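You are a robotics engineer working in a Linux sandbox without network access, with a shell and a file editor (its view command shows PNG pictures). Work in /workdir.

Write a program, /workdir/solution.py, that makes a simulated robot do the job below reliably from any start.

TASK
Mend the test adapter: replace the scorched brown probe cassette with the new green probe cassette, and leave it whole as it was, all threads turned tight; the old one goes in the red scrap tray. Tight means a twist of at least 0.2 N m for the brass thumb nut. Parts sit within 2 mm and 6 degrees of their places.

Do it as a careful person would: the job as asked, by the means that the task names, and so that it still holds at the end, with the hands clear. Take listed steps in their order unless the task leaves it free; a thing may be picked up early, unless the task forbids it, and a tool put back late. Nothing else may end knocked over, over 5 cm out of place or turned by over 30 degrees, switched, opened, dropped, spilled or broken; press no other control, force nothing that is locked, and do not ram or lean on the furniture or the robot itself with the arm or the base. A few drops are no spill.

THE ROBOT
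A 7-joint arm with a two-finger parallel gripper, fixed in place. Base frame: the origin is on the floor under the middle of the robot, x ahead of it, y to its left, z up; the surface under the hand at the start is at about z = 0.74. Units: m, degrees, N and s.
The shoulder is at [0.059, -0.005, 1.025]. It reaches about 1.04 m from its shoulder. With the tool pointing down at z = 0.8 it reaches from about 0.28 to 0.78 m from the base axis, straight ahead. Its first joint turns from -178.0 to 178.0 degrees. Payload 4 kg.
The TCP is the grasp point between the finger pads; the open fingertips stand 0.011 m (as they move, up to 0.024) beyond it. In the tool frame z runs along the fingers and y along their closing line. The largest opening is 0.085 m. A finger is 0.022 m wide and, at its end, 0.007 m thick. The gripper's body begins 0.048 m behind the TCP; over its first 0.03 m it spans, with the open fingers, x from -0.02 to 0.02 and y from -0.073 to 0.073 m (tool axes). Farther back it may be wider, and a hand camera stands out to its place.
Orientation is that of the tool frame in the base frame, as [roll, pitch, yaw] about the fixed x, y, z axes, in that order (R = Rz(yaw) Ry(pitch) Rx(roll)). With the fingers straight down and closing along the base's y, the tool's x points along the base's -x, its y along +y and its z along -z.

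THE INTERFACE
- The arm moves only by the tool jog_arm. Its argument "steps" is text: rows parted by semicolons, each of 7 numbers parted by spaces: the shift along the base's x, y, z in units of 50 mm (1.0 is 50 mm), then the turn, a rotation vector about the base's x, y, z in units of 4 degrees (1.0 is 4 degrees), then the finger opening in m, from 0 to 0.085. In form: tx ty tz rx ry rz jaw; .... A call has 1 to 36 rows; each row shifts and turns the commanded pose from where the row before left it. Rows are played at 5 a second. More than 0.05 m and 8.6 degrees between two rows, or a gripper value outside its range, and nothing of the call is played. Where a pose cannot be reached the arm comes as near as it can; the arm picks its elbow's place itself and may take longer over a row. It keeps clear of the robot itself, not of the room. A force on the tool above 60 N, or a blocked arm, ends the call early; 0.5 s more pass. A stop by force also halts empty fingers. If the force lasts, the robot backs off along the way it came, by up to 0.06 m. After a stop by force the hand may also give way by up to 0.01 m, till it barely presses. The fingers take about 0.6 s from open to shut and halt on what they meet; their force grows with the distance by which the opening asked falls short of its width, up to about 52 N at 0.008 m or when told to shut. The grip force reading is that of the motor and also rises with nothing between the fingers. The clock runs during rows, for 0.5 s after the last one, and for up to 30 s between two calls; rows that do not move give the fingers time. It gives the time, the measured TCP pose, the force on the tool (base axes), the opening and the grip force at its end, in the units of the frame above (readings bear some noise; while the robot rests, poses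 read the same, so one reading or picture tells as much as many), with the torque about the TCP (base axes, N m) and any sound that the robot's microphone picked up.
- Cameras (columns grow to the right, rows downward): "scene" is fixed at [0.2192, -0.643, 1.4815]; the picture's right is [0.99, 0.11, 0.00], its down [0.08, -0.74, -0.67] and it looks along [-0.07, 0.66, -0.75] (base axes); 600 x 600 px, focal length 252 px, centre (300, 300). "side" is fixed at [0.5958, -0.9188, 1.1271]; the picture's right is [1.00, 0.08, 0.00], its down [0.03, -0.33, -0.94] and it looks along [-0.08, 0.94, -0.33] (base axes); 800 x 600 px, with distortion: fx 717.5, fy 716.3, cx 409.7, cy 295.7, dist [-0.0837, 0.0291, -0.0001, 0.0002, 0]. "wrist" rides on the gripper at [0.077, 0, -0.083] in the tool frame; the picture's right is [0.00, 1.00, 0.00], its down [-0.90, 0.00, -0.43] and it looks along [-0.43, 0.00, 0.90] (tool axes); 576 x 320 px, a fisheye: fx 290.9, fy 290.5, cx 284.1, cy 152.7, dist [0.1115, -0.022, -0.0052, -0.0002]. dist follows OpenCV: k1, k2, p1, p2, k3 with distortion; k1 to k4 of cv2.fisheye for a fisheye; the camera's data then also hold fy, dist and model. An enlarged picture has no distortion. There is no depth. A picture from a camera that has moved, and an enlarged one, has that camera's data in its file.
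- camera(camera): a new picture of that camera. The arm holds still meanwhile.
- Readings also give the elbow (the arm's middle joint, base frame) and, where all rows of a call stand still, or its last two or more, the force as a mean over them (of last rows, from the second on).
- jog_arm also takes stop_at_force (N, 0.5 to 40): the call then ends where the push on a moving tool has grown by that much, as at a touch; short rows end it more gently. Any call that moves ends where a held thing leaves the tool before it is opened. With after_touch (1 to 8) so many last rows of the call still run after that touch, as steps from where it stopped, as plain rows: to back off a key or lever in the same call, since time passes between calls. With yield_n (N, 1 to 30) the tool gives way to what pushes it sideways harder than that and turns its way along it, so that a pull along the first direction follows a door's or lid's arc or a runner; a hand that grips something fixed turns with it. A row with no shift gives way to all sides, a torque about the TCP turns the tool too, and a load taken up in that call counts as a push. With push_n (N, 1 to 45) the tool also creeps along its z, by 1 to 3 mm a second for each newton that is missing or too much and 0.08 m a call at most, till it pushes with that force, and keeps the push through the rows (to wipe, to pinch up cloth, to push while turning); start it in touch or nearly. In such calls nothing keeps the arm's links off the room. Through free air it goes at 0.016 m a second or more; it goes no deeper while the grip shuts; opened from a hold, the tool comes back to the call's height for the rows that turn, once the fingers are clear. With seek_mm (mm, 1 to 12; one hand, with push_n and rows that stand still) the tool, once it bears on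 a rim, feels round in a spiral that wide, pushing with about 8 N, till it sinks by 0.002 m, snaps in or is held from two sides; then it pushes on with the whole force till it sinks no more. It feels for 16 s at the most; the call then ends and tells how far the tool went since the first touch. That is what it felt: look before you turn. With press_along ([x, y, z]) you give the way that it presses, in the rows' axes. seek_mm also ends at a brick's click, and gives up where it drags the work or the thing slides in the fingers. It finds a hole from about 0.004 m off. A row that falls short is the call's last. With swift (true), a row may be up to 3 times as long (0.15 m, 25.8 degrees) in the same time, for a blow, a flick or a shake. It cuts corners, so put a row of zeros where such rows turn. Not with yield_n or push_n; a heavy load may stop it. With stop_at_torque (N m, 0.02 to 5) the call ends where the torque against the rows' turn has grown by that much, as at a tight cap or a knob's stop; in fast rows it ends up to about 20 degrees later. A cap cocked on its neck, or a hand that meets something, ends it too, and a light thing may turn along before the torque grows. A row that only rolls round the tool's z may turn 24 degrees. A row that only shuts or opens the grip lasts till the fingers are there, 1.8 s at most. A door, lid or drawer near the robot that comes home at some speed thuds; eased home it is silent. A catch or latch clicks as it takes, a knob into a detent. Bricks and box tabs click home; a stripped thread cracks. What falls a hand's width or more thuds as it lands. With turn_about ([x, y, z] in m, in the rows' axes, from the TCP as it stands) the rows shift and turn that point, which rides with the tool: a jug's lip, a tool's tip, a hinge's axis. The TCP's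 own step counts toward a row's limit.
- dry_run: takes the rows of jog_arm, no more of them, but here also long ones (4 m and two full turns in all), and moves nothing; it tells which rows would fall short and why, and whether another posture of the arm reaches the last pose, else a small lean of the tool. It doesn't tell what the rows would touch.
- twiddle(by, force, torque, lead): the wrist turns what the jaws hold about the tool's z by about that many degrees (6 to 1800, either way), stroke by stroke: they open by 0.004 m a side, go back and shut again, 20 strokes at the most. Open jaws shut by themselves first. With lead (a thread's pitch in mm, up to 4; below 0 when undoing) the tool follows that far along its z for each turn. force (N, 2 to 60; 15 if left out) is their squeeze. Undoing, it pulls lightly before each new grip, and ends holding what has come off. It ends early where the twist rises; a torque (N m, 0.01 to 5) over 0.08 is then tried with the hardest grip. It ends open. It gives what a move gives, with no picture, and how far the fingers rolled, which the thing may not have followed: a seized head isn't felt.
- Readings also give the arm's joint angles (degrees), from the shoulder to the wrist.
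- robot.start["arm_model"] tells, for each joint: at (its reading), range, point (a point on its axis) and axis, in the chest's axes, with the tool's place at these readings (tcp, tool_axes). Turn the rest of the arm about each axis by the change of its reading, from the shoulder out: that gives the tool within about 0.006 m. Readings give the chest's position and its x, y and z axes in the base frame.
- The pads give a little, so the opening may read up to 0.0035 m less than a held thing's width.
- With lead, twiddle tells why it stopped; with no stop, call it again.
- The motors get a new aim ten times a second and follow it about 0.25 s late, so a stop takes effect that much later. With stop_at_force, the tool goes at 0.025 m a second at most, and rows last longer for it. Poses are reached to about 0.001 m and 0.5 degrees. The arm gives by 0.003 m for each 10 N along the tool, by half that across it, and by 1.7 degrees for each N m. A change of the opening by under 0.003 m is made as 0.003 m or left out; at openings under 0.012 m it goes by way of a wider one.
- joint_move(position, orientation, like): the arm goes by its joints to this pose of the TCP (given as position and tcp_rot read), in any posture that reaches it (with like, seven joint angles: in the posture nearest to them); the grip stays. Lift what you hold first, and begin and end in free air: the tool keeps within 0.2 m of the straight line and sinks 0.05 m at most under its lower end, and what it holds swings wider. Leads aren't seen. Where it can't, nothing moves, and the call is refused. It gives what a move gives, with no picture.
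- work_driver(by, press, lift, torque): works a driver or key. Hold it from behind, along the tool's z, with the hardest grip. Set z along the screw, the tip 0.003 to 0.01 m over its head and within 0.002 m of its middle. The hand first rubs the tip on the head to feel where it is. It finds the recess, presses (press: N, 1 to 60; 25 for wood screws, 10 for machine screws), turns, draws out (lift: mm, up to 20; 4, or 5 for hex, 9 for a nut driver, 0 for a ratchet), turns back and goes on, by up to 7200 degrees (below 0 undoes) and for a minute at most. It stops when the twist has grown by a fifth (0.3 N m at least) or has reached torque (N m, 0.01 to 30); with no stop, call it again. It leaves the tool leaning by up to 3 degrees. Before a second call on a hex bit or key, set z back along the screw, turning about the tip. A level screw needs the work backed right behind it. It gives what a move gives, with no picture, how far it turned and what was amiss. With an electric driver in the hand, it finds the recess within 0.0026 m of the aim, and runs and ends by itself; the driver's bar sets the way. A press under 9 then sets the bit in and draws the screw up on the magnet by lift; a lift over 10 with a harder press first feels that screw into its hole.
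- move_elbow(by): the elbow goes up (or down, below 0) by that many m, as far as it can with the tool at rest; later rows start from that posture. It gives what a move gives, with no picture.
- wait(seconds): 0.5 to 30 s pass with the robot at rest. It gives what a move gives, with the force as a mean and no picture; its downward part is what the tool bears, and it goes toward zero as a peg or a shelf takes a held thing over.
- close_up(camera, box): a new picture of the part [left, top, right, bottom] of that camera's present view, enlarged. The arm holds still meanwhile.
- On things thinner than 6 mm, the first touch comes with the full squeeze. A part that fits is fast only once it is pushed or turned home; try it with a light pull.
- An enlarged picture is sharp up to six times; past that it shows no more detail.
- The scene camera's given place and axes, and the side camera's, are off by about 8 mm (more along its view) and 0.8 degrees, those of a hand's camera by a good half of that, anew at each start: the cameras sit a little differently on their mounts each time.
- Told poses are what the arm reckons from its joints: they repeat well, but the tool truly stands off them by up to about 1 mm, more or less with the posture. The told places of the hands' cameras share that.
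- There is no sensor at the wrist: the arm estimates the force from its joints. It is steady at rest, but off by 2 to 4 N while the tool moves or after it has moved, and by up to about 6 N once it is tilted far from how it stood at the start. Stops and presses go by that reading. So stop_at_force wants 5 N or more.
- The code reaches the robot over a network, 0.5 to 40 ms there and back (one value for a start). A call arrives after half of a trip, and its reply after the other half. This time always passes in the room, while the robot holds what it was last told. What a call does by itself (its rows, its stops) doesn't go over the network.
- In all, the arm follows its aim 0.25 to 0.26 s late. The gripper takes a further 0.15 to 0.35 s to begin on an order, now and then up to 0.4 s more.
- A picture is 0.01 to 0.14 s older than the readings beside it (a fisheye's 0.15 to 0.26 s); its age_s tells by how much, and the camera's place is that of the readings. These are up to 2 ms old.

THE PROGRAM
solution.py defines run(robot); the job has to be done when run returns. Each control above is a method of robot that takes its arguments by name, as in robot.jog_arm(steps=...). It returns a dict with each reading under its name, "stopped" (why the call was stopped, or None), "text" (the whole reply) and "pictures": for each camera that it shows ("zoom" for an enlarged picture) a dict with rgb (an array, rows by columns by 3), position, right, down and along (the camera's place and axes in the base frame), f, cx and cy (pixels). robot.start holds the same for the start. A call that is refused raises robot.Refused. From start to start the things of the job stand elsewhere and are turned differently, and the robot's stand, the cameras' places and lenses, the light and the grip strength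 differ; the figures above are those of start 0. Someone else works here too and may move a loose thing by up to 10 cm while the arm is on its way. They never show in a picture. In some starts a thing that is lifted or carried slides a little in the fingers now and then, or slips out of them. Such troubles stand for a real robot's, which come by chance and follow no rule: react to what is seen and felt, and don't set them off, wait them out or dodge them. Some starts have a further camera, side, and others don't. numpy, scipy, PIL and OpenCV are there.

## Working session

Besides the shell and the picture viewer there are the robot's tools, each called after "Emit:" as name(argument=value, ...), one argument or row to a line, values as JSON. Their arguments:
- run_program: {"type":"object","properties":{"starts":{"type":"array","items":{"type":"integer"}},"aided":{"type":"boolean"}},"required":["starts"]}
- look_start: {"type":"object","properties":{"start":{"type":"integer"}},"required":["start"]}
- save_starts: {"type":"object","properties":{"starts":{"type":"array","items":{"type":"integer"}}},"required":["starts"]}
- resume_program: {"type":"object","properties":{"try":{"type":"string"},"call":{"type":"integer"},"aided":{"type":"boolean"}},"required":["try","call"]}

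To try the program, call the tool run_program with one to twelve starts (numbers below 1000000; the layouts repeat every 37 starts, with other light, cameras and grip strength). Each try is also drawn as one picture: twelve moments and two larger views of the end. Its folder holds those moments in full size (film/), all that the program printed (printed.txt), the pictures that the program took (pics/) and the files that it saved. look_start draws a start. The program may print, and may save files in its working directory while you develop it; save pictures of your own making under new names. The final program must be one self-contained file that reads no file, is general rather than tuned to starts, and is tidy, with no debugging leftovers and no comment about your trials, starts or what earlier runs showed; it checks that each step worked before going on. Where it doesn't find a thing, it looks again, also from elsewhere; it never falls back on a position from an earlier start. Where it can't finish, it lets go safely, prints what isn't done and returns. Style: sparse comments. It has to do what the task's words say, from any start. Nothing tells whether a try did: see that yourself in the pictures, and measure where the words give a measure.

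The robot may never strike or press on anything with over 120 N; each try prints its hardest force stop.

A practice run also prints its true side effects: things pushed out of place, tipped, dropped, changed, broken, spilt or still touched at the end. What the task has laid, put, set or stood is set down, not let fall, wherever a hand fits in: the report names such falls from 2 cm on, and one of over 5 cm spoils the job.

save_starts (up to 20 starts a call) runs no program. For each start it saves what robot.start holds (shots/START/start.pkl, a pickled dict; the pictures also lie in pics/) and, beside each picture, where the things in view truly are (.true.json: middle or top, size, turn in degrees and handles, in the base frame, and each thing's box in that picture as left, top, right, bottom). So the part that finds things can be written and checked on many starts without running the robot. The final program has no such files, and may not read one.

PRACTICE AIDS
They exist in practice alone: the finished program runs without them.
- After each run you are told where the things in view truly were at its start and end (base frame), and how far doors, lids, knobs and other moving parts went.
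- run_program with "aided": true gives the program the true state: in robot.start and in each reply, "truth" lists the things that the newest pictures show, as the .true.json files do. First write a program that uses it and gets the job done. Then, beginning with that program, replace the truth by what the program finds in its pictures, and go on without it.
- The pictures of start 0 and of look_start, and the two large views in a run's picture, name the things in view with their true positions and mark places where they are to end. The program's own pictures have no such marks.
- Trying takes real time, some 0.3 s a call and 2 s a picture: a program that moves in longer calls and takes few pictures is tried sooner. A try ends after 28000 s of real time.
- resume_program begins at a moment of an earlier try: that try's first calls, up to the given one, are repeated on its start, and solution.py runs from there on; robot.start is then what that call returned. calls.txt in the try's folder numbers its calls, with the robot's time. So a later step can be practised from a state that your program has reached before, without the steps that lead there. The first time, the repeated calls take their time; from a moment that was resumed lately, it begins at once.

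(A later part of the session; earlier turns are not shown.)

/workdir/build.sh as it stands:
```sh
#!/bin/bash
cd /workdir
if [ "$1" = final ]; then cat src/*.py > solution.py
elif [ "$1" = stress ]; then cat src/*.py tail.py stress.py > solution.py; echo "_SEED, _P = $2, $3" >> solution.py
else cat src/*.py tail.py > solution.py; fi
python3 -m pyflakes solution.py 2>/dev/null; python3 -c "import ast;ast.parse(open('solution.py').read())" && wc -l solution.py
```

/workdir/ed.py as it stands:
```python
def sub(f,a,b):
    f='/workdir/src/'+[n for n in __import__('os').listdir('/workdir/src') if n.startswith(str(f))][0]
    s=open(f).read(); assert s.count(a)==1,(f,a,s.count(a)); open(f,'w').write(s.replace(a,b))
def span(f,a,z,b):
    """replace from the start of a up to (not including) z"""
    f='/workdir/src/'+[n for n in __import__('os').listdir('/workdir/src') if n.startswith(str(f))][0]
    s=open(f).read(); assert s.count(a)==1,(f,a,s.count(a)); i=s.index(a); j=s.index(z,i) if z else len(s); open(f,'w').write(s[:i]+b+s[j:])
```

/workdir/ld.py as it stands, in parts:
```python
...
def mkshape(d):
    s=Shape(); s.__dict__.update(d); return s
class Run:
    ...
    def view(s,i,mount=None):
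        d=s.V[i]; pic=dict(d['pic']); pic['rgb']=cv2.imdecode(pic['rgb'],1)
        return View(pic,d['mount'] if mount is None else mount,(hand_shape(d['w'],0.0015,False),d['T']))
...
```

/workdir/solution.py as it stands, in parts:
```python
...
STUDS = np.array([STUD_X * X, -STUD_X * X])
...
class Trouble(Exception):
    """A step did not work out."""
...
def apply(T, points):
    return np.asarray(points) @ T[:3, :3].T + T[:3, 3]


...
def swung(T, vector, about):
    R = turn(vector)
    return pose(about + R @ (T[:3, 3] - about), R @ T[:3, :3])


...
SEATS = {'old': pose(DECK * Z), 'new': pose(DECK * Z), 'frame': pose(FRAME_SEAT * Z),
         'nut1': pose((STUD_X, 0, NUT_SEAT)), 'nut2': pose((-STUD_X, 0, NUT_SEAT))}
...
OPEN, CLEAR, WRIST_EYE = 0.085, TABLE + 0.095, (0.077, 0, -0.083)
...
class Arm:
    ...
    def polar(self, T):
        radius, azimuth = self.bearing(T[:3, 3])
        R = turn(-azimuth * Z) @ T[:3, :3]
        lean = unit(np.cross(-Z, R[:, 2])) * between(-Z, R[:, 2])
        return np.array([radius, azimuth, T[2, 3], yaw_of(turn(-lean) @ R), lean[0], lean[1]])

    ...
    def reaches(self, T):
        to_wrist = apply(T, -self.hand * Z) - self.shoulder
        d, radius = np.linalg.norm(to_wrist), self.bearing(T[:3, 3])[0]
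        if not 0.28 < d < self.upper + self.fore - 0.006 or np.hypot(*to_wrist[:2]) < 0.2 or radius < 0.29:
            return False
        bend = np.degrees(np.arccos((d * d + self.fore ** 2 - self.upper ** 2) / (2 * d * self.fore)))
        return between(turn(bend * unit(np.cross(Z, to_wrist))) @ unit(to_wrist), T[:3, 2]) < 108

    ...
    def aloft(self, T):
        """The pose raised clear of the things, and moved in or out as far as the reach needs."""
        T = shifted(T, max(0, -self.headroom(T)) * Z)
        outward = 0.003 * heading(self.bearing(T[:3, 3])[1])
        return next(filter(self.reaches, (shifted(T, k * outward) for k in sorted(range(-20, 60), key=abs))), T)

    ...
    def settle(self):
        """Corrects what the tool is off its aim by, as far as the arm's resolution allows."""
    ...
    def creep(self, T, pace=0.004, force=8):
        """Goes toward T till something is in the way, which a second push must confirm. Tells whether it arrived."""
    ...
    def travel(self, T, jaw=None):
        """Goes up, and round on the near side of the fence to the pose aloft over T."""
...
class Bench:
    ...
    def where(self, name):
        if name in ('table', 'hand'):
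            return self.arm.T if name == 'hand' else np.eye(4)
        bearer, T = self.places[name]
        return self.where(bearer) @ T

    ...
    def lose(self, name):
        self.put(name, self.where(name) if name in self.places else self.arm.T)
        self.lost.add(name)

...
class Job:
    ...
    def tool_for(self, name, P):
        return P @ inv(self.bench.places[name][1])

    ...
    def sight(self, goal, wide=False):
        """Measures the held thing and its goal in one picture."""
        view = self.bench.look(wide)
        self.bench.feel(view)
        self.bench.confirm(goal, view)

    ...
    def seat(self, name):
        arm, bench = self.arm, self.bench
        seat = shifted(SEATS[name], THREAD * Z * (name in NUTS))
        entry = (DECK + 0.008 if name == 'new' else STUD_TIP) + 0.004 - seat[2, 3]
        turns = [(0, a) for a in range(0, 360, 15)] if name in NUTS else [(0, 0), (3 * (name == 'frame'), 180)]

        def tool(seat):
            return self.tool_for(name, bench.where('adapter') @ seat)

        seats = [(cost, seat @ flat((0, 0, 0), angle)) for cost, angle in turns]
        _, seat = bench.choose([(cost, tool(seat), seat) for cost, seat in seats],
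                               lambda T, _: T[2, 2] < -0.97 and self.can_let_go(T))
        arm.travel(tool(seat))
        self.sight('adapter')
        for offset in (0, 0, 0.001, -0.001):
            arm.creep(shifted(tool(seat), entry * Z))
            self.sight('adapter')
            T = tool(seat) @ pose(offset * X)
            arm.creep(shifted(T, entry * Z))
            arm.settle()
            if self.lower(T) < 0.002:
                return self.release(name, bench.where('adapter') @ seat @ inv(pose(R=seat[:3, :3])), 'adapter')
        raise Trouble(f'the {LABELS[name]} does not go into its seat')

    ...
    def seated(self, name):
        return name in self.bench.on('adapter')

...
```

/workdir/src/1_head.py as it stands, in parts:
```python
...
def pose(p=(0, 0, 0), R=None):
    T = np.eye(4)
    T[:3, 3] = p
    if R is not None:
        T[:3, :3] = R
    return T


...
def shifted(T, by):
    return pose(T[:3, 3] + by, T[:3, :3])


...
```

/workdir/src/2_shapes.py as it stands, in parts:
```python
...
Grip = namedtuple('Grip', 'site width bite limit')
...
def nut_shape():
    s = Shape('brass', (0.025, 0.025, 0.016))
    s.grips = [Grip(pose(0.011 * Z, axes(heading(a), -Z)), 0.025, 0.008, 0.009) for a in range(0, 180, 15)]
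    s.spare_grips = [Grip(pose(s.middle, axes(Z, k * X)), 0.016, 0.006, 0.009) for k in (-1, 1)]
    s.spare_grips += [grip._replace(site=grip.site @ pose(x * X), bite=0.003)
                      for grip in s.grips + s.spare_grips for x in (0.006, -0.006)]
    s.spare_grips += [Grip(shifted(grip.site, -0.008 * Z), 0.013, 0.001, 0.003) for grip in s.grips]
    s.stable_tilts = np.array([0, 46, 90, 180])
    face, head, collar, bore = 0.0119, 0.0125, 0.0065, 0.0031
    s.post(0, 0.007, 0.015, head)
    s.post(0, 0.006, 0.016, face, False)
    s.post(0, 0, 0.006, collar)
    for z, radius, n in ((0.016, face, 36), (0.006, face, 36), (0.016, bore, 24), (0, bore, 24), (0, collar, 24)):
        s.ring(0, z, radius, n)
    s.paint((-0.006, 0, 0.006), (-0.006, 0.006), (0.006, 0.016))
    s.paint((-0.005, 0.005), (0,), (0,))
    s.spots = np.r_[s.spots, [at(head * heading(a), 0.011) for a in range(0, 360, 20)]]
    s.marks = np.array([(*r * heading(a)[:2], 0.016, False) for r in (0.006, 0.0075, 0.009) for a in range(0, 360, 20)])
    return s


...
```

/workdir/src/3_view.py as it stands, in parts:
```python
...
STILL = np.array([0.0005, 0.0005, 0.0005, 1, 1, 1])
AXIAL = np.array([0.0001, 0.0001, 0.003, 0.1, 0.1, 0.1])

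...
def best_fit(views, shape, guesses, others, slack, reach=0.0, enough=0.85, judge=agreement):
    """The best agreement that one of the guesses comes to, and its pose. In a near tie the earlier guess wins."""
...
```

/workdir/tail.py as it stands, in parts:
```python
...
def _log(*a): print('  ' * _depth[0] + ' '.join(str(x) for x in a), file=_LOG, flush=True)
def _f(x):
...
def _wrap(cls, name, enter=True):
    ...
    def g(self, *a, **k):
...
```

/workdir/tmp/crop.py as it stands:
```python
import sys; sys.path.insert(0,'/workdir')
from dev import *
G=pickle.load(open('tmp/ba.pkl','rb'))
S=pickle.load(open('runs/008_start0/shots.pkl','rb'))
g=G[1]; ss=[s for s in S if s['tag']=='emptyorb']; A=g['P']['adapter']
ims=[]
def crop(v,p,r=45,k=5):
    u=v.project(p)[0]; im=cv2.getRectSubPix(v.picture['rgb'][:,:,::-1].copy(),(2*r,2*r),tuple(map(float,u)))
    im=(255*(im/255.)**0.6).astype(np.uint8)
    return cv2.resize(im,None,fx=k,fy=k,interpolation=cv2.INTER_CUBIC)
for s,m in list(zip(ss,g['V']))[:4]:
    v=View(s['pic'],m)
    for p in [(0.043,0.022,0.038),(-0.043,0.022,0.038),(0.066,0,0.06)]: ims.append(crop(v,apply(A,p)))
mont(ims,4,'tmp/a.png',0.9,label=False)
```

```bash
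cd /workdir && python3 - <<'E'
from ed import *
sub(2, """    s.spare_grips += [grip._replace(site=grip.site @ pose(x * X), bite=0.003)
                      for grip in s.grips + s.spare_grips for x in (0.006, -0.006)]
    s.spare_grips += [Grip(shifted(grip.site, -0.008 * Z), 0.013, 0.001, 0.003) for grip in s.grips]
""", """    s.spare_grips += [Grip(grip.site @ pose(x * X), 0.025, 0.003, 0.009) for grip in s.grips for x in (0.006, -0.006)]
""")
E
for s in 0 1 3 21 29; do echo == $s; python3 ev.py 022_start$s | grep -E "rec |!|dislodge" | cut -c1-175; done
```

```text
== 0
99 ! take_off Trouble('the arm falls short')
421 rec new True [v37 v38] green score 0.97 <0.5105 -0.0809 0.7742 y110.1 t0.6> TRUTH [([0.51, -0.082, 0.789], -70.0, 0)]
485 rec frame True [v44 v45] blue score 0.92 <0.5656 -0.0588 0.7743 y112.4 t0.2> TRUTH [([0.565, -0.06, 0.779], -68.0, 0)]
489 ! choose NoWay('no way to reach it')
515 ! choose NoWay('no way to reach it')
745 ! lift Trouble('stopped in row 8: the held thing left the tool; the commanded po
771 rec nut2 True [v71 v72] brass score 0.90 <0.4331 -0.2381 0.7399 y0.0 t0.2> TRUTH [([0.487, -0.02, 0.812], -180.0, 0), ([0.432, -0.239, 0.748], -14.0, 0)]
== 1
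125 rec nut1 True [v13 v14] brass score 0.92 <0.5763 -0.2930 0.7432 y0.1 t0.6> TRUTH [([0.575, -0.293, 0.752], -141.0, 0), ([0.579, -0.064, 0.812], -135.0, 0)]
310 ! park Trouble('stopped in row 14: the held thing left the tool; the commanded p
335 rec frame True [v33 v34] blue score 0.92 <0.5044 0.4146 0.7392 y43.3 t0.1> TRUTH [([0.503, 0.414, 0.745], -136.0, 0)]
364 ! lift Trouble('stopped in row 11: the held thing left the tool; the commanded p
392 rec old True [v40 v41] brown score 0.94 <0.6267 -0.0166 0.7733 y44.1 t0.5> TRUTH [([0.626, -0.017, 0.789], -135.0, 0)]
405 ! approach Trouble('the brown cassette is not where it should be')  | [v43] brown score 0.22 <0.6264 -0.0145 0.7751 y44.0 t0.0> d [0.0, -0.0, 1.8]
432 rec old True [v46 v47] brown score 0.91 <0.6271 -0.0166 0.7732 y44.2 t0.8> TRUTH [([0.626, -0.017, 0.789], -135.0, 0)]
518 ! lift Trouble('stopped in row 5: the held thing left the tool; the commanded po
545 rec new True [v58 v59] green score 0.83 <0.5165 0.2034 0.7373 y114.8 t1.4> TRUTH [([0.516, 0.203, 0.755], -65.0, 0)]
603 rec new True [v65 v66] green score 0.90 <0.6248 -0.0145 0.7772 y44.7 t9.1> TRUTH [([0.625, -0.017, 0.793], -135.0, 10)]
722 rec frame True [v78 v79] blue score 0.90 <0.6271 -0.0166 0.7934 y44.2 t0.3> TRUTH [([0.626, -0.017, 0.799], -135.0, 0)]
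== 3
120 rec nut1 True [v13 v14] brass score 0.91 <0.5651 -0.2526 0.7437 y-0.1 t0.5> TRUTH [([0.564, -0.253, 0.752], -141.0, 0), ([0.565, -0.038, 0.812], -135.0, 0)]
136 ! shut_on Trouble('the thumb nut is not between the fingers')  | [v16] brass score -0.21 <0.5585 -0.2545 0.7437 y-0.3 t0.0> d [-6.6, -2.1, 0.0]
163 rec nut1 True [v19 v20] brass score 0.92 <0.5973 -0.1910 0.7432 y0.0 t0.9> TRUTH [([0.596, -0.191, 0.752], -148.0, 0), ([0.565, -0.038, 0.812], -135.0, 0)]
483 rec new True [v48 v49] green score 0.93 <0.6086 0.0125 0.7779 y46.2 t11.7> TRUTH [([0.609, 0.01, 0.794], 47.0, 11)]
607 rec frame True [v61 v62] blue score 0.91 <0.6753 -0.0572 0.7399 y45.2 t0.2> TRUTH [([0.674, -0.057, 0.745], -135.0, 0)]
611 ! choose NoWay('no way to reach it')
636 ! choose NoWay('no way to reach it')
680 ! lift Trouble('stopped in row 8: the held thing left the tool; the commanded po
706 rec frame True [v72 v73] blue score 0.95 <0.4708 0.2811 0.7393 y4.6 t0.9> TRUTH [([0.469, 0.281, 0.745], -175.0, 0)]
736 ! seat Trouble('stopped in row 11: the held thing left the tool; the commanded p
763 rec frame True [v79 v80] blue score 0.93 <0.5677 0.0929 0.7397 y43.4 t0.8> TRUTH [([0.567, 0.093, 0.745], -136.0, 0)]
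767 ! choose NoWay('no way to reach it')
792 ! choose NoWay('no way to reach it')
798 ! park Trouble('stopped in row 6: the held thing left the tool; the commanded po
820 rec frame True [v86 v87] blue score 0.92 <0.5413 0.2022 0.7398 y54.9 t0.5> TRUTH [([0.54, 0.202, 0.745], -125.0, 0)]
== 21
127 rec nut1 True [v13 v14] brass score 0.90 <0.6035 0.2726 0.7439 y0.0 t0.7> TRUTH [([0.604, 0.272, 0.752], 52.0, 0), ([0.446, 0.417, 0.812], -5.0, 0)]
434 rec new True [v42 v43] green score 0.96 <0.3812 0.4256 0.7789 y172.4 t10.2> TRUTH [([0.381, 0.422, 0.794], -7.0, 10)]
552 rec frame True [v55 v56] blue score 0.92 <0.3774 0.3205 0.7401 y166.9 t0.8> TRUTH [([0.378, 0.32, 0.745], -13.0, 0)]
556 ! choose NoWay('no way to reach it')
583 ! choose NoWay('no way to reach it')
725 ! release Trouble('the thumb nut is not where it should be')  | [v73] brass score 0.36 <0.3150 0.4284 0.8099 y174.8 t0.0> d [-0.0, 0.0, -0.1]
751 rec nut1 True [v76 v77] brass score 0.84 <0.3144 0.4291 0.8103 y0.2 t0.6> TRUTH [([0.315, 0.428, 0.818], 108.0, 0), ([0.43, 0.262, 0.748], -148.0, 0)]
958 ! check Trouble('the thumb nut is not where it should be')  | [v94] brass score 0.41 <0.3151 0.4284 0.8045 y174.9 t0.0> d [-0.0, 0.0, -0.7]
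981 rec nut1 True [v97 v98] brass score 0.78 <0.3143 0.4287 0.8045 y0.1 t0.3> TRUTH [([0.315, 0.428, 0.812], 77.0, 0), ([0.446, 0.416, 0.812], -179.0, 0)]
== 29
121 rec nut1 True [v13 v14] brass score 0.91 <0.6551 0.3072 0.7443 y-0.0 t0.7> TRUTH [([0.655, 0.306, 0.752], 150.0, 0), ([0.505, 0.382, 0.812], -53.0, 0)]
429 rec new True [v42 v43] green score 0.92 <0.4686 0.4389 0.7784 y127.2 t10.8> TRUTH [([0.467, 0.436, 0.794], -52.0, 10)]
555 rec frame True [v55 v56] blue score 0.90 <0.4671 0.4381 0.8103 y129.5 t39.8> TRUTH [([0.47, 0.439, 0.815], -50.0, 40)]
559 ! choose NoWay('no way to reach it')
575 ! lift Trouble('stopped in row 9: the held thing left the tool; the commanded po
606 rec frame True [v61 v62] blue score 0.90 <0.5466 0.4921 0.7398 y135.7 t3.0> TRUTH [([0.548, 0.491, 0.745], -44.0, 0)]
610 ! choose NoWay('no way to reach it')
726 ! release Trouble('the thumb nut is not where it should be')  | [v74] brass score 0.45 <0.4248 0.4883 0.8099 y126.2 t0.0> d [-0.0, 0.0, -0.1]
752 rec nut1 True [v77 v78] brass score 0.79 <0.4251 0.4889 0.8107 y0.1 t0.8> TRUTH [([0.426, 0.488, 0.818], -154.0, 0), ([0.431, 0.24, 0.748], 149.0, 0)]
830 ! lift Trouble('stopped in row 12: the held thing left the tool; the commanded p
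859 rec nut2 True [v87 v88] brass score 0.88 <0.4258 0.2503 0.7440 y-8.4 t46.7> TRUTH [([0.425, 0.488, 0.812], 169.0, 0), ([0.43, 0.255, 0.75], 133.0, 45)]
879 ! lift Trouble('stopped in row 9: the held thing left the tool; the commanded po
906 rec nut2 True [v93 v94] brass score 0.88 <0.4272 0.2499 0.7400 y-0.2 t0.3> TRUTH [([0.425, 0.488, 0.812], 169.0, 0), ([0.428, 0.249, 0.748], 134.0, 0)]
```

```bash
cd /workdir && python3 crop.py 0.03 3 022_start21:73 022_start21:94 022_start29:74 022_start21:-73 022_start21:-94 022_start29:-74; sed -n 718,726p runs/022_start21/log.txt | cut -c1-170
```

```text
    < lower = -0.001037 (1.7s)
    > release nut1 <0.3143 0.4286 0.8100 y174.9 t0.0> adapter
      . jog_arm 3 t 978.6 [0.3151, 0.4276, 0.837] [-179.9, 0.3, 84.8] F [0.9, 0.5, 0.4] w 0.0372 J3 -16.5 J7 14.2  
      . jog_arm 8 12 t 980.7 [0.3154, 0.4281, 0.8617] [-179.9, 0.3, 84.8] F [1.6, 0.4, -2.7] w 0.0372 J3 -17.2 J7 14.8  
      . jog_arm 3 t 982.4 [0.3154, 0.4281, 0.8616] [-179.9, 0.3, 84.8] F [1.6, 0.3, -2.8] w 0.0853 J3 -17.2 J7 14.8  
      . close_up v73
      fit [v73] grey n 5 score 0.72 <0.3808 0.4224 0.7400 y174.8 t0.0> d [0.8, -0.3, -0.0] (0.7s)
      fit [v73] brass n 6 score 0.36 <0.3150 0.4284 0.8099 y174.8 t0.0> d [-0.0, 0.0, -0.1] (0.4s)
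    ! release Trouble('the thumb nut is not where it should be')
```

View /workdir/tmp/a.png

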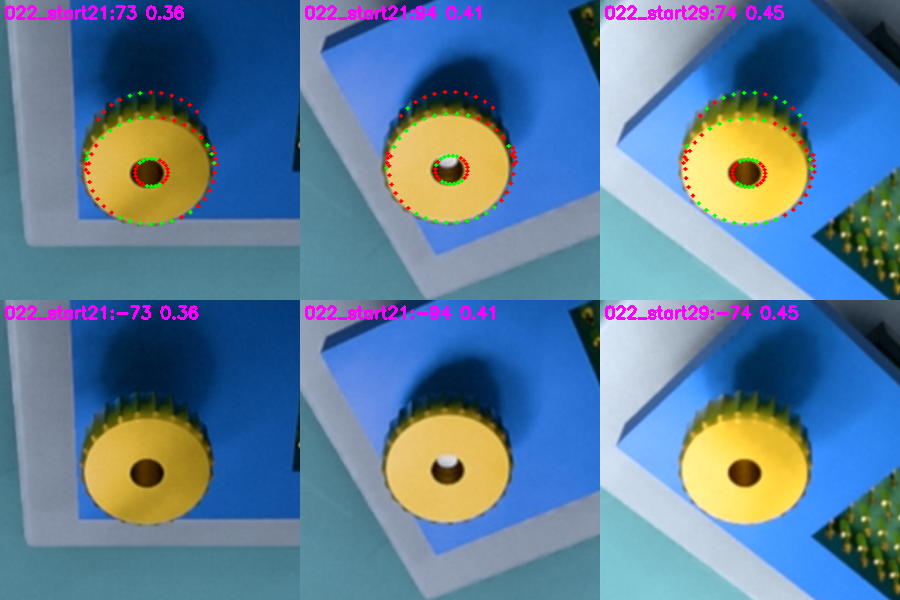

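```bash
cd /workdir && cat > t_ax.py <<'E'
from ld import *
import sys
res={s:[] for s in (0.0001,0.0002,0.0003,0.0005)}
for d in sorted(glob.glob('runs/02[12]_*'))[::2]+['runs/022_start21','runs/022_start29']:
    R=Run(d[5:])
    for f in R.F:
        if f[2]['colour']=='brass' and np.allclose(f[5],AXIAL):
            i=f[1][0]; v=R.view(i); sh=mkshape(f[2]); oth=[(mkshape(o),P) for o,P in f[4]]
            tr=R.V[i]['truth'].get('nut',[]); g=f[3]
            if not tr: continue
            t=min(tr,key=lambda t:np.linalg.norm(np.array(t[0])[:2]-g[0][:2,3]))
            for s in res:
                sc,T=best_fit([v],sh,g,oth,np.r_[s,s,AXIAL[2:]],enough=0.75)
                res[s].append((sc,(T[2,3]+0.008-t[0][2])*1e3))
for s,r in res.items():
    r=np.array(r); print(s,len(r),'score pct',np.percentile(r[:,0],[0,2,10,50]).round(2),'dz',np.percentile(r[:,1],[0,2,50,98,100]).round(2))
E
OMP_NUM_THREADS=1 python3 t_ax.py
```

```text
0.0001 204 score pct [0.36 0.57 0.76 0.86] dz [-0.84 -0.72  0.28  1.03  1.12]
0.0002 204 score pct [0.7  0.73 0.79 0.89] dz [-0.86 -0.72  0.24  0.94  1.05]
0.0003 204 score pct [0.68 0.74 0.79 0.89] dz [-0.89 -0.73  0.18  0.83  0.94]
0.0005 204 score pct [0.7  0.74 0.79 0.89] dz [-1.03 -0.87 -0.    0.6   0.72]
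```

```bash
cd /workdir && python3 - <<'E'
from ed import *
sub(3, "AXIAL = np.array([0.0001, 0.0001, 0.003,", "AXIAL = np.array([0.0004, 0.0004, 0.003,")
E
./build.sh
```

```text
1764 solution.py
```

Emit:
run_program(
  starts=[144,134,226,227,229,230,231,233,234,235,237,241],
  aided=true,
)

```text
start 144: the program ran to its end; ended at 1333 s after 346 calls; force stops 0; side effects: none; picture: runs/023_start144/film.png
truly, at the start (base frame, m): grey test adapter middle [0.545, 0.058, 0.778], turned -43.0 degrees; green probe cassette middle [0.476, 0.279, 0.755], turned -98.0 degrees; blue clamping frame middle [0.545, 0.059, 0.799], turned -43.0 degrees; brass thumb nut middle [0.497, 0.104, 0.812], turned -43.0 degrees; brass thumb nut middle [0.593, 0.013, 0.812], turned -43.0 degrees; scorched brown probe cassette middle [0.545, 0.059, 0.789], turned -43.0 degrees; red scrap tray top [0.575, -0.19, 0.744], turned -90.0 degrees
truly, at the end (base frame, m): grey test adapter middle [0.545, 0.058, 0.778], turned -44.0 degrees; green probe cassette middle [0.545, 0.059, 0.789], turned 137.0 degrees; blue clamping frame middle [0.545, 0.058, 0.799], turned -44.0 degrees; brass thumb nut middle [0.497, 0.104, 0.812], turned -17.0 degrees; brass thumb nut middle [0.593, 0.013, 0.812], turned 143.0 degrees; scorched brown probe cassette middle [0.576, -0.191, 0.759], turned -90.0 degrees; red scrap tray top [0.575, -0.19, 0.744], turned -90.0 degrees; red scrap tray middle [0.575, -0.19, 0.755], turned -90.0 degrees; leaflet middle [0.838, -0.036, 0.873], turned -107.0 degrees
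Done.
real 505 s, 65 views

start 134: the program ran to its end; ended at 1348 s after 375 calls; force stops 0; side effects: none; picture: runs/023_start134/film.png
truly, at the start (base frame, m): grey test adapter middle [0.563, 0.33, 0.778], turned -10.0 degrees; green probe cassette middle [0.6, 0.622, 0.755], turned 19.0 degrees; blue clamping frame middle [0.563, 0.331, 0.799], turned -10.0 degrees; brass thumb nut middle [0.498, 0.342, 0.812], turned -10.0 degrees; brass thumb nut middle [0.628, 0.32, 0.812], turned -10.0 degrees; scorched brown probe cassette middle [0.563, 0.331, 0.789], turned -10.0 degrees; red scrap tray top [0.753, 0.202, 0.744], turned -45.0 degrees; red scrap tray middle [0.753, 0.202, 0.755], turned -45.0 degrees
truly, at the end (base frame, m): grey test adapter middle [0.563, 0.33, 0.778], turned -10.0 degrees; green probe cassette middle [0.563, 0.331, 0.789], turned -10.0 degrees; blue clamping frame middle [0.564, 0.331, 0.799], turned -10.0 degrees; brass thumb nut middle [0.498, 0.342, 0.812], turned 174.0 degrees; brass thumb nut middle [0.628, 0.32, 0.812], turned -76.0 degrees; scorched brown probe cassette middle [0.753, 0.201, 0.759], turned -45.0 degrees; red scrap tray top [0.753, 0.202, 0.744], turned -45.0 degrees
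Done.
real 545 s, 71 views

start 226: the program ran to its end; ended at 1349 s after 354 calls; force stops 0; side effects: none; picture: runs/023_start226/film.png
truly, at the start (base frame, m): grey test adapter middle [0.681, -0.07, 0.778], turned -67.0 degrees; green probe cassette middle [0.7, 0.116, 0.755], turned 30.0 degrees; blue clamping frame middle [0.682, -0.07, 0.799], turned -67.0 degrees; brass thumb nut middle [0.656, -0.009, 0.812], turned -67.0 degrees; brass thumb nut middle [0.707, -0.131, 0.812], turned -67.0 degrees; scorched brown probe cassette middle [0.682, -0.07, 0.789], turned -67.0 degrees; red scrap tray top [0.575, -0.29, 0.744], turned -90.0 degrees; red scrap tray middle [0.575, -0.29, 0.755], turned -90.0 degrees
truly, at the end (base frame, m): grey test adapter middle [0.681, -0.07, 0.778], turned -67.0 degrees; green probe cassette middle [0.682, -0.07, 0.789], turned -67.0 degrees; blue clamping frame middle [0.682, -0.07, 0.799], turned -67.0 degrees; brass thumb nut middle [0.656, -0.009, 0.812], turned -177.0 degrees; brass thumb nut middle [0.707, -0.131, 0.812], turned -125.0 degrees; scorched brown probe cassette middle [0.575, -0.29, 0.759], turned -90.0 degrees; red scrap tray top [0.575, -0.29, 0.744], turned -90.0 degrees; red scrap tray middle [0.575, -0.29, 0.755], turned -90.0 degrees
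Done.
real 549 s, 67 views

start 227: the program ran to its end; ended at 1364 s after 377 calls; force stops 0; side effects: none; picture: runs/023_start227/film.png
truly, at the start (base frame, m): grey test adapter middle [0.555, 0.443, 0.778], turned 4.0 degrees; green probe cassette middle [0.321, 0.484, 0.755], turned -59.0 degrees; blue clamping frame middle [0.555, 0.444, 0.799], turned 4.0 degrees; brass thumb nut middle [0.489, 0.439, 0.812], turned 4.0 degrees; brass thumb nut middle [0.621, 0.448, 0.812], turned 4.0 degrees; scorched brown probe cassette middle [0.555, 0.444, 0.789], turned 4.0 degrees; red scrap tray top [0.647, 0.237, 0.744], turned -45.0 degrees; red scrap tray middle [0.647, 0.237, 0.755], turned -45.0 degrees
truly, at the end (base frame, m): grey test adapter middle [0.55, 0.441, 0.778], turned 4.0 degrees; green probe cassette middle [0.55, 0.441, 0.789], turned -176.0 degrees; blue clamping frame middle [0.55, 0.442, 0.799], turned 4.0 degrees; brass thumb nut middle [0.484, 0.437, 0.812], turned -30.0 degrees; brass thumb nut middle [0.616, 0.447, 0.812], turned -49.0 degrees; scorched brown probe cassette middle [0.647, 0.237, 0.759], turned -45.0 degrees; red scrap tray top [0.647, 0.237, 0.744], turned -45.0 degrees; red scrap tray middle [0.647, 0.237, 0.755], turned -45.0 degrees
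Done.
real 546 s, 71 views

start 229: the program ran to its end; ended at 1367 s after 374 calls; force stops 0; side effects: none; picture: runs/023_start229/film.png
truly, at the start (base frame, m): grey test adapter middle [0.135, 0.687, 0.778], turned -8.0 degrees; green probe cassette middle [0.251, 0.456, 0.755], turned 123.0 degrees; blue clamping frame middle [0.135, 0.688, 0.799], turned -8.0 degrees; brass thumb nut middle [0.069, 0.698, 0.812], turned -8.0 degrees; brass thumb nut middle [0.2, 0.678, 0.812], turned -8.0 degrees; scorched brown probe cassette middle [0.135, 0.688, 0.789], turned -8.0 degrees; red scrap tray top [0.39, 0.575, 0.744], turned 0.0 degrees
truly, at the end (base frame, m): grey test adapter middle [0.134, 0.687, 0.778], turned -8.0 degrees; green probe cassette middle [0.134, 0.688, 0.789], turned 172.0 degrees; blue clamping frame middle [0.134, 0.688, 0.799], turned -8.0 degrees; brass thumb nut middle [0.069, 0.697, 0.812], turned -81.0 degrees; brass thumb nut middle [0.2, 0.678, 0.812], turned 79.0 degrees; scorched brown probe cassette middle [0.39, 0.575, 0.759], turned -180.0 degrees; red scrap tray top [0.39, 0.575, 0.744], turned 0.0 degrees; red scrap tray middle [0.39, 0.575, 0.755], turned 0.0 degrees
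Done.
real 523 s, 67 views

start 230: the program ran to its end; ended at 1376 s after 380 calls; force stops 0; side effects: none; picture: runs/023_start230/film.png
truly, at the start (base frame, m): grey test adapter middle [0.538, 0.052, 0.778], turned -58.0 degrees; green probe cassette middle [0.722, 0.159, 0.755], turned 62.0 degrees; blue clamping frame middle [0.539, 0.053, 0.799], turned -58.0 degrees; brass thumb nut middle [0.503, 0.109, 0.812], turned -58.0 degrees; brass thumb nut middle [0.574, -0.003, 0.812], turned -58.0 degrees; scorched brown probe cassette middle [0.539, 0.053, 0.789], turned -58.0 degrees; red scrap tray top [0.575, -0.19, 0.744], turned -90.0 degrees; red scrap tray middle [0.575, -0.19, 0.755], turned -90.0 degrees
truly, at the end (base frame, m): grey test adapter middle [0.538, 0.053, 0.778], turned -58.0 degrees; green probe cassette middle [0.538, 0.053, 0.789], turned -58.0 degrees; blue clamping frame middle [0.539, 0.053, 0.799], turned -58.0 degrees; brass thumb nut middle [0.504, 0.109, 0.812], turned 148.0 degrees; brass thumb nut middle [0.574, -0.003, 0.812], turned 117.0 degrees; scorched brown probe cassette middle [0.575, -0.19, 0.759], turned -90.0 degrees; red scrap tray top [0.575, -0.19, 0.744], turned -90.0 degrees; red scrap tray middle [0.575, -0.19, 0.755], turned -90.0 degrees
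Trouble: the thumb nut is not between the fingers.
Done.
real 543 s, 74 views

start 231: the program ran to its end; ended at 1409 s after 399 calls; force stops 0; side effects: none; picture: runs/023_start231/film.png
truly, at the start (base frame, m): grey test adapter middle [0.501, 0.562, 0.778], turned -30.0 degrees; green probe cassette middle [0.675, 0.309, 0.755], turned 131.0 degrees; blue clamping frame middle [0.501, 0.563, 0.799], turned -30.0 degrees; brass thumb nut middle [0.444, 0.596, 0.812], turned -30.0 degrees; brass thumb nut middle [0.558, 0.53, 0.812], turned -30.0 degrees; scorched brown probe cassette middle [0.501, 0.563, 0.789], turned -30.0 degrees; red scrap tray top [0.45, 0.32, 0.744], turned 50.0 degrees; red scrap tray middle [0.45, 0.32, 0.755], turned 50.0 degrees
truly, at the end (base frame, m): grey test adapter middle [0.499, 0.56, 0.778], turned -29.0 degrees; green probe cassette middle [0.499, 0.56, 0.789], turned 151.0 degrees; blue clamping frame middle [0.499, 0.561, 0.799], turned -29.0 degrees; brass thumb nut middle [0.441, 0.592, 0.812], turned -87.0 degrees; brass thumb nut middle [0.557, 0.528, 0.812], turned -128.0 degrees; scorched brown probe cassette middle [0.451, 0.321, 0.759], turned 50.0 degrees; red scrap tray top [0.45, 0.32, 0.744], turned 50.0 degrees; red scrap tray middle [0.45, 0.32, 0.755], turned 50.0 degrees
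Trouble: stopped in row 8: the held thing left the tool; the commanded pose is now the measured one.
Done.
real 544 s, 77 views

start 233: the program ran to its end; ended at 1404 s after 390 calls; force stops 0; side effects: none; picture: runs/023_start233/film.png
truly, at the start (base frame, m): grey test adapter middle [0.525, 0.502, 0.778], turned -57.0 degrees; green probe cassette middle [0.359, 0.245, 0.755], turned -131.0 degrees; blue clamping frame middle [0.526, 0.503, 0.799], turned -57.0 degrees; brass thumb nut middle [0.49, 0.558, 0.812], turned -57.0 degrees; brass thumb nut middle [0.562, 0.448, 0.812], turned -57.0 degrees; scorched brown probe cassette middle [0.526, 0.503, 0.789], turned -57.0 degrees; red scrap tray top [0.602, 0.268, 0.744], turned 56.0 degrees; red scrap tray middle [0.602, 0.268, 0.755], turned 56.0 degrees
truly, at the end (base frame, m): grey test adapter middle [0.516, 0.492, 0.778], turned -57.0 degrees; green probe cassette middle [0.517, 0.492, 0.789], turned 123.0 degrees; blue clamping frame middle [0.517, 0.492, 0.799], turned -57.0 degrees; brass thumb nut middle [0.481, 0.548, 0.812], turned -111.0 degrees; brass thumb nut middle [0.552, 0.437, 0.812], turned 58.0 degrees; scorched brown probe cassette middle [0.602, 0.269, 0.759], turned -124.0 degrees; red scrap tray top [0.602, 0.268, 0.744], turned 56.0 degrees; red scrap tray middle [0.602, 0.268, 0.755], turned 56.0 degrees
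Trouble: the fingers do not get round the green cassette.
Done.
real 542 s, 75 views

start 234: the program ran to its end; ended at 1490 s after 463 calls; force stops 0; side effects: none; picture: runs/023_start234/film.png
truly, at the start (base frame, m): grey test adapter middle [0.485, 0.289, 0.778], turned -16.0 degrees; green probe cassette middle [0.635, 0.423, 0.755], turned 145.0 degrees; blue clamping frame middle [0.485, 0.289, 0.799], turned -16.0 degrees; brass thumb nut middle [0.421, 0.307, 0.812], turned -16.0 degrees; brass thumb nut middle [0.549, 0.272, 0.812], turned -16.0 degrees; scorched brown probe cassette middle [0.485, 0.289, 0.789], turned -16.0 degrees; red scrap tray top [0.753, 0.202, 0.744], turned -45.0 degrees; red scrap tray middle [0.753, 0.202, 0.755], turned -45.0 degrees
truly, at the end (base frame, m): grey test adapter middle [0.485, 0.289, 0.778], turned -15.0 degrees; green probe cassette middle [0.485, 0.29, 0.789], turned 164.0 degrees; blue clamping frame middle [0.484, 0.29, 0.799], turned 165.0 degrees; brass thumb nut middle [0.421, 0.307, 0.812], turned 167.0 degrees; brass thumb nut middle [0.548, 0.272, 0.812], turned 148.0 degrees; scorched brown probe cassette middle [0.744, 0.213, 0.759], turned -45.0 degrees; red scrap tray top [0.753, 0.202, 0.744], turned -45.0 degrees; red scrap tray middle [0.753, 0.202, 0.755], turned -45.0 degrees
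Trouble: stopped in row 9: the held thing left the tool; the commanded pose is now the measured one.
Trouble: the fingers missed the clamping frame.
Trouble: stopped in row 9: the held thing left the tool; the commanded pose is now the measured one.
Done.
real 593 s, 90 views

start 235: the program ran to its end; ended at 1387 s after 382 calls; force stops 0; side effects: none; picture: runs/023_start235/film.png
truly, at the start (base frame, m): grey test adapter middle [0.526, 0.5, 0.778], turned -23.0 degrees; green probe cassette middle [0.309, 0.469, 0.755], turned 65.0 degrees; blue clamping frame middle [0.526, 0.501, 0.799], turned -23.0 degrees; brass thumb nut middle [0.465, 0.527, 0.812], turned -23.0 degrees; brass thumb nut middle [0.586, 0.475, 0.812], turned -23.0 degrees; scorched brown probe cassette middle [0.526, 0.501, 0.789], turned -23.0 degrees; red scrap tray top [0.647, 0.237, 0.744], turned -45.0 degrees
truly, at the end (base frame, m): grey test adapter middle [0.517, 0.491, 0.778], turned -23.0 degrees; green probe cassette middle [0.518, 0.491, 0.789], turned 157.0 degrees; blue clamping frame middle [0.518, 0.491, 0.799], turned -23.0 degrees; brass thumb nut middle [0.457, 0.517, 0.812], turned 120.0 degrees; brass thumb nut middle [0.578, 0.465, 0.812], turned -74.0 degrees; scorched brown probe cassette middle [0.647, 0.237, 0.759], turned -45.0 degrees; red scrap tray top [0.647, 0.237, 0.744], turned -45.0 degrees; red scrap tray middle [0.647, 0.237, 0.755], turned -45.0 degrees
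Trouble: the green cassette is not between the fingers.
Done.
real 551 s, 74 views

start 237: the program ran to its end; ended at 1367 s after 356 calls; force stops 0; side effects: none; picture: runs/023_start237/film.png
truly, at the start (base frame, m): grey test adapter middle [0.518, -0.127, 0.778], turned -76.0 degrees; green probe cassette middle [0.553, 0.075, 0.755], turned -48.0 degrees; blue clamping frame middle [0.519, -0.127, 0.799], turned -76.0 degrees; brass thumb nut middle [0.503, -0.063, 0.812], turned -76.0 degrees; brass thumb nut middle [0.535, -0.191, 0.812], turned -76.0 degrees; scorched brown probe cassette middle [0.519, -0.127, 0.789], turned -76.0 degrees; red scrap tray top [0.575, -0.34, 0.744], turned -90.0 degrees
truly, at the end (base frame, m): grey test adapter middle [0.518, -0.127, 0.778], turned -76.0 degrees; green probe cassette middle [0.519, -0.127, 0.789], turned -76.0 degrees; blue clamping frame middle [0.519, -0.127, 0.799], turned -76.0 degrees; brass thumb nut middle [0.502, -0.063, 0.812], turned 114.0 degrees; brass thumb nut middle [0.535, -0.191, 0.812], turned 98.0 degrees; scorched brown probe cassette middle [0.576, -0.341, 0.759], turned -90.0 degrees; red scrap tray top [0.575, -0.34, 0.744], turned -90.0 degrees
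Done.
real 511 s, 65 views

start 241: the program ran to its end; ended at 1381 s after 377 calls; force stops 0; side effects: none; picture: runs/023_start241/film.png
truly, at the start (base frame, m): grey test adapter middle [0.591, 0.414, 0.778], turned -104.0 degrees; green probe cassette middle [0.364, 0.451, 0.755], turned 56.0 degrees; blue clamping frame middle [0.592, 0.414, 0.799], turned -104.0 degrees; brass thumb nut middle [0.608, 0.478, 0.812], turned -104.0 degrees; brass thumb nut middle [0.576, 0.35, 0.812], turned -104.0 degrees; scorched brown probe cassette middle [0.592, 0.414, 0.789], turned -104.0 degrees; red scrap tray top [0.753, 0.202, 0.744], turned -45.0 degrees
truly, at the end (base frame, m): grey test adapter middle [0.586, 0.41, 0.778], turned -105.0 degrees; green probe cassette middle [0.587, 0.41, 0.789], turned 75.0 degrees; blue clamping frame middle [0.587, 0.411, 0.799], turned -105.0 degrees; brass thumb nut middle [0.604, 0.474, 0.812], turned 176.0 degrees; brass thumb nut middle [0.57, 0.346, 0.812], turned -111.0 degrees; scorched brown probe cassette middle [0.754, 0.202, 0.759], turned 135.0 degrees; red scrap tray top [0.753, 0.202, 0.744], turned -45.0 degrees
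Done.
real 542 s, 73 views
```

```bash
cd /workdir && python3 ev.py 234 | cut -c1-190 | sed -n 6,40p; grep -n "> seat frame" -A1 runs/023_start234/log.txt | cut -c1-330;  python3 ev.py 233 | grep -E "rec|!" | cut -c1-190; grep -n "do not get round" -B14 runs/023_start233/log.txt | head -15 | cut -c1-170
```

```text
205 > release nut2 <0.5501 0.1101 0.7400 y-167.3 t0.0> table
213 > take_off frame
240 > park frame
264 > release frame <0.3501 0.5301 0.7400 y-118.7 t0.0> table
271 > scrap
328 > release old <0.7433 0.2111 0.7440 y134.7 t0.0> tray
336 > put_on new
389 > release new <0.4849 0.2884 0.7740 y164.3 t0.0> adapter
398 > put_on frame
429 ! seat Trouble('stopped in row 9: the held thing left the tool; the commanded po
453 rec frame True [v41 v42] blue score 0.89 <0.4381 0.4093 0.7402 y155.6 t0.5> TRUTH [([0.438, 0.41, 0.745], -24.0, 0)]
454 > put_on frame
473 ! shut_on Trouble('the fingers missed the clamping frame')
506 rec frame True [v47 v48] blue score 0.93 <0.4338 0.3930 0.7400 y164.2 t0.2> TRUTH [([0.433, 0.394, 0.745], -15.0, 0)]
507 > put_on frame
510 ! choose NoWay('no way to reach it')
536 ! choose NoWay('no way to reach it')
538 > park frame
560 > release frame <0.2601 0.5601 0.7400 y-109.7 t0.0> table
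567 > put_on frame
596 ! seat Trouble('stopped in row 9: the held thing left the tool; the commanded po
618 rec frame True [v59 v60] blue score 0.91 <0.4041 0.4319 0.7401 y18.3 t0.2> TRUTH [([0.404, 0.433, 0.745], 19.0, 0)]
619 > put_on frame
676 > release frame <0.4853 0.2881 0.7940 y164.3 t0.0> adapter
684 > put_on nut1
735 > release nut1 <0.4207 0.3064 0.8100 y164.2 t0.0> adapter
742 > tighten nut1
807 > put_on nut2
864 > release nut2 <0.5478 0.2715 0.8100 y164.2 t0.0> adapter
871 > tighten nut2
932 > check
426:  > seat frame
427-    < choose [[0 <0.4859 0.2888 0.8169 y-15.8 t-0.3> <0.0000 0.0000 0.0540 y0.0 t0.0>] [3 <0.4848 0.2883 0.8169 y164.2 t-0.3> <0.0000 0.0000 0.0540 y180.0 t0.0>]] . = [<0.4859 0.2888 0.8169 y-15.8 t-0.3> <0.0000 0.0000 0.0540 y0.0 t0.0>] (0.0s)
--
536:  > seat frame
537-    ! choose NoWay('no way to reach it')
--
593:  > seat frame
594-    < choose [[0 <0.4860 0.2889 0.8175 y-15.8 t-0.1> <0.0000 0.0000 0.0540 y0.0 t0.0>] [3 <0.4846 0.2882 0.8175 y164.2 t-0.1> <0.0000 0.0000 0.0540 y180.0 t0.0>]] . = [<0.4860 0.2889 0.8175 y-15.8 t-0.1> <0.0000 0.0000 0.0540 y0.0 t0.0>] (0.0s)
--
648:  > seat frame
649-    < choose [[0 <0.4861 0.2889 0.8171 y-15.9 t-0.1> <0.0000 0.0000 0.0540 y0.0 t0.0>] [3 <0.4845 0.2882 0.8171 y164.1 t-0.1> <0.0000 0.0000 0.0540 y180.0 t0.0>]] . = [<0.4845 0.2882 0.8171 y164.1 t-0.1> <0.0000 0.0000 0.0540 y180.0 t0.0>] (0.0s)
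375 ! approach Trouble('the fingers do not get round the green cassette')
401 rec new True [v38 v39] green score 0.95 <0.4129 0.2408 0.7396 y55.4 t0.4> TRUTH [([0.413, 0.24, 0.755], -124.0, 0)]
362-  > take new
363-    > approach new
364-      < choose . . = [<0.3581 0.2488 0.7674 y48.0 t-0.0> 0.07 [<0.0000 0.0000 0.0120 y180.0 t-0.0> 0.048 0.006 0.01]] (0.3s)
365-      . jog_arm 11 t 727.1 [0.3579, 0.2487, 0.8602] [179.7, 0.1, 48.1] F [1.0, 1.0, 1.4] w 0.0705 J3 -8.4 J7 2.4  
366-      . jog_arm 3 t 728.2 [0.358, 0.2485, 0.8592] [179.7, 0.1, 48.1] F [1.1, 1.2, 1.1] w 0.0705 J3 -8.4 J7 2.4  
367-      . close_up v35
368-      fit [v35] green n 5 score 0.99 <0.3583 0.2462 0.7400 y49.2 t0.0> d [0.3, -2.5, -0.0] (0.1s)
369-      . jog_arm 3 t 729.5 [0.3587, 0.2463, 0.8596] [179.7, 0.0, 49.1] F [1.5, 2.4, -0.7] w 0.0705 J3 -8.7 J7 3.6  
370-      . jog_arm 16 8 t 733.2 [0.3583, 0.2462, 0.7921] [179.7, 0.1, 49.1] F [0.4, -0.1, 2.2] w 0.0705 J3 -6.8 J7 1.6  
371-          TRUTH new [([0.414, 0.239, 0.755], -124.0, 0)]
372-      . jog_arm 7 8 t 734.4 [0.3587, 0.2465, 0.7864] [179.5, 0.0, 49.1] F [-0.6, 1.2, 1.8] w 0.0705 J3 -6.4 J7 1.2 stopped in row 4: TOUCH 
373-          TRUTH new [([0.414, 0.24, 0.755], -124.0, 0)]
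374-      . jog_arm 6 8 t 735.5 [0.3589, 0.246, 0.7863] [179.4, -0.1, 48.8] F [-0.1, 1.5, 3.5] w 0.0705 J3 -6.2 J7 0.9 stopped in row 3: TOUCH 
375-          TRUTH new [([0.413, 0.24, 0.755], -124.0, 0)]
376:    ! approach Trouble('the fingers do not get round the green cassette')
```

```bash
cd /workdir && python3 - <<'E'
from ed import *
sub(6, "(3 * (name == 'frame'), 180)", "(8 * (name == 'frame'), 180)")
E
cat > stress3.py <<'E'


# ======== development: let the frame fall so that it hooks on one stud ========
_take = Job.take
_rng = [None]
_dropped = Counter()
def _take2(self, name):
    _take(self, name)
    arm, bench = self.arm, self.bench
    if _rng[0] is None: _rng[0] = np.random.default_rng([_SEED, int(abs(arm.T[0, 3]) * 1e4)])
    rng = _rng[0]
    key = (name, self.seated('new'))
    if _dropped[key] >= 2 or name != 'frame': return
    seat = bench.where('adapter') @ SEATS[name]
    stud = apply(seat, STUDS[rng.integers(2)])
    a = rng.choice([-1, 1]) * rng.choice([2, 3, 4, 6, 12])
    P = swung(seat, a * Z, stud)
    T = self.tool_for(name, P)
    if not arm.reaches(arm.aloft(T)) or T[2, 2] > -0.97 or abs(arm.polar(T)[3]) > 150: return
    arm.travel(T)
    self.sight('adapter')
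    T = self.tool_for(name, P)
    arm.creep(shifted(T, 0.024 * Z))
    arm.settle()
    _dropped[key] += 1
    _log('DROP', name, _f(T), a)
    arm.grip(OPEN)
    bench.lose(name)
    raise Trouble('let fall on purpose')
Job.take = _take2
_wrap(Job, 'unhook')
E
cat src/*.py tail.py stress3.py > solution.py; echo "_SEED = 6" >> solution.py
```

```text
(no output)
```

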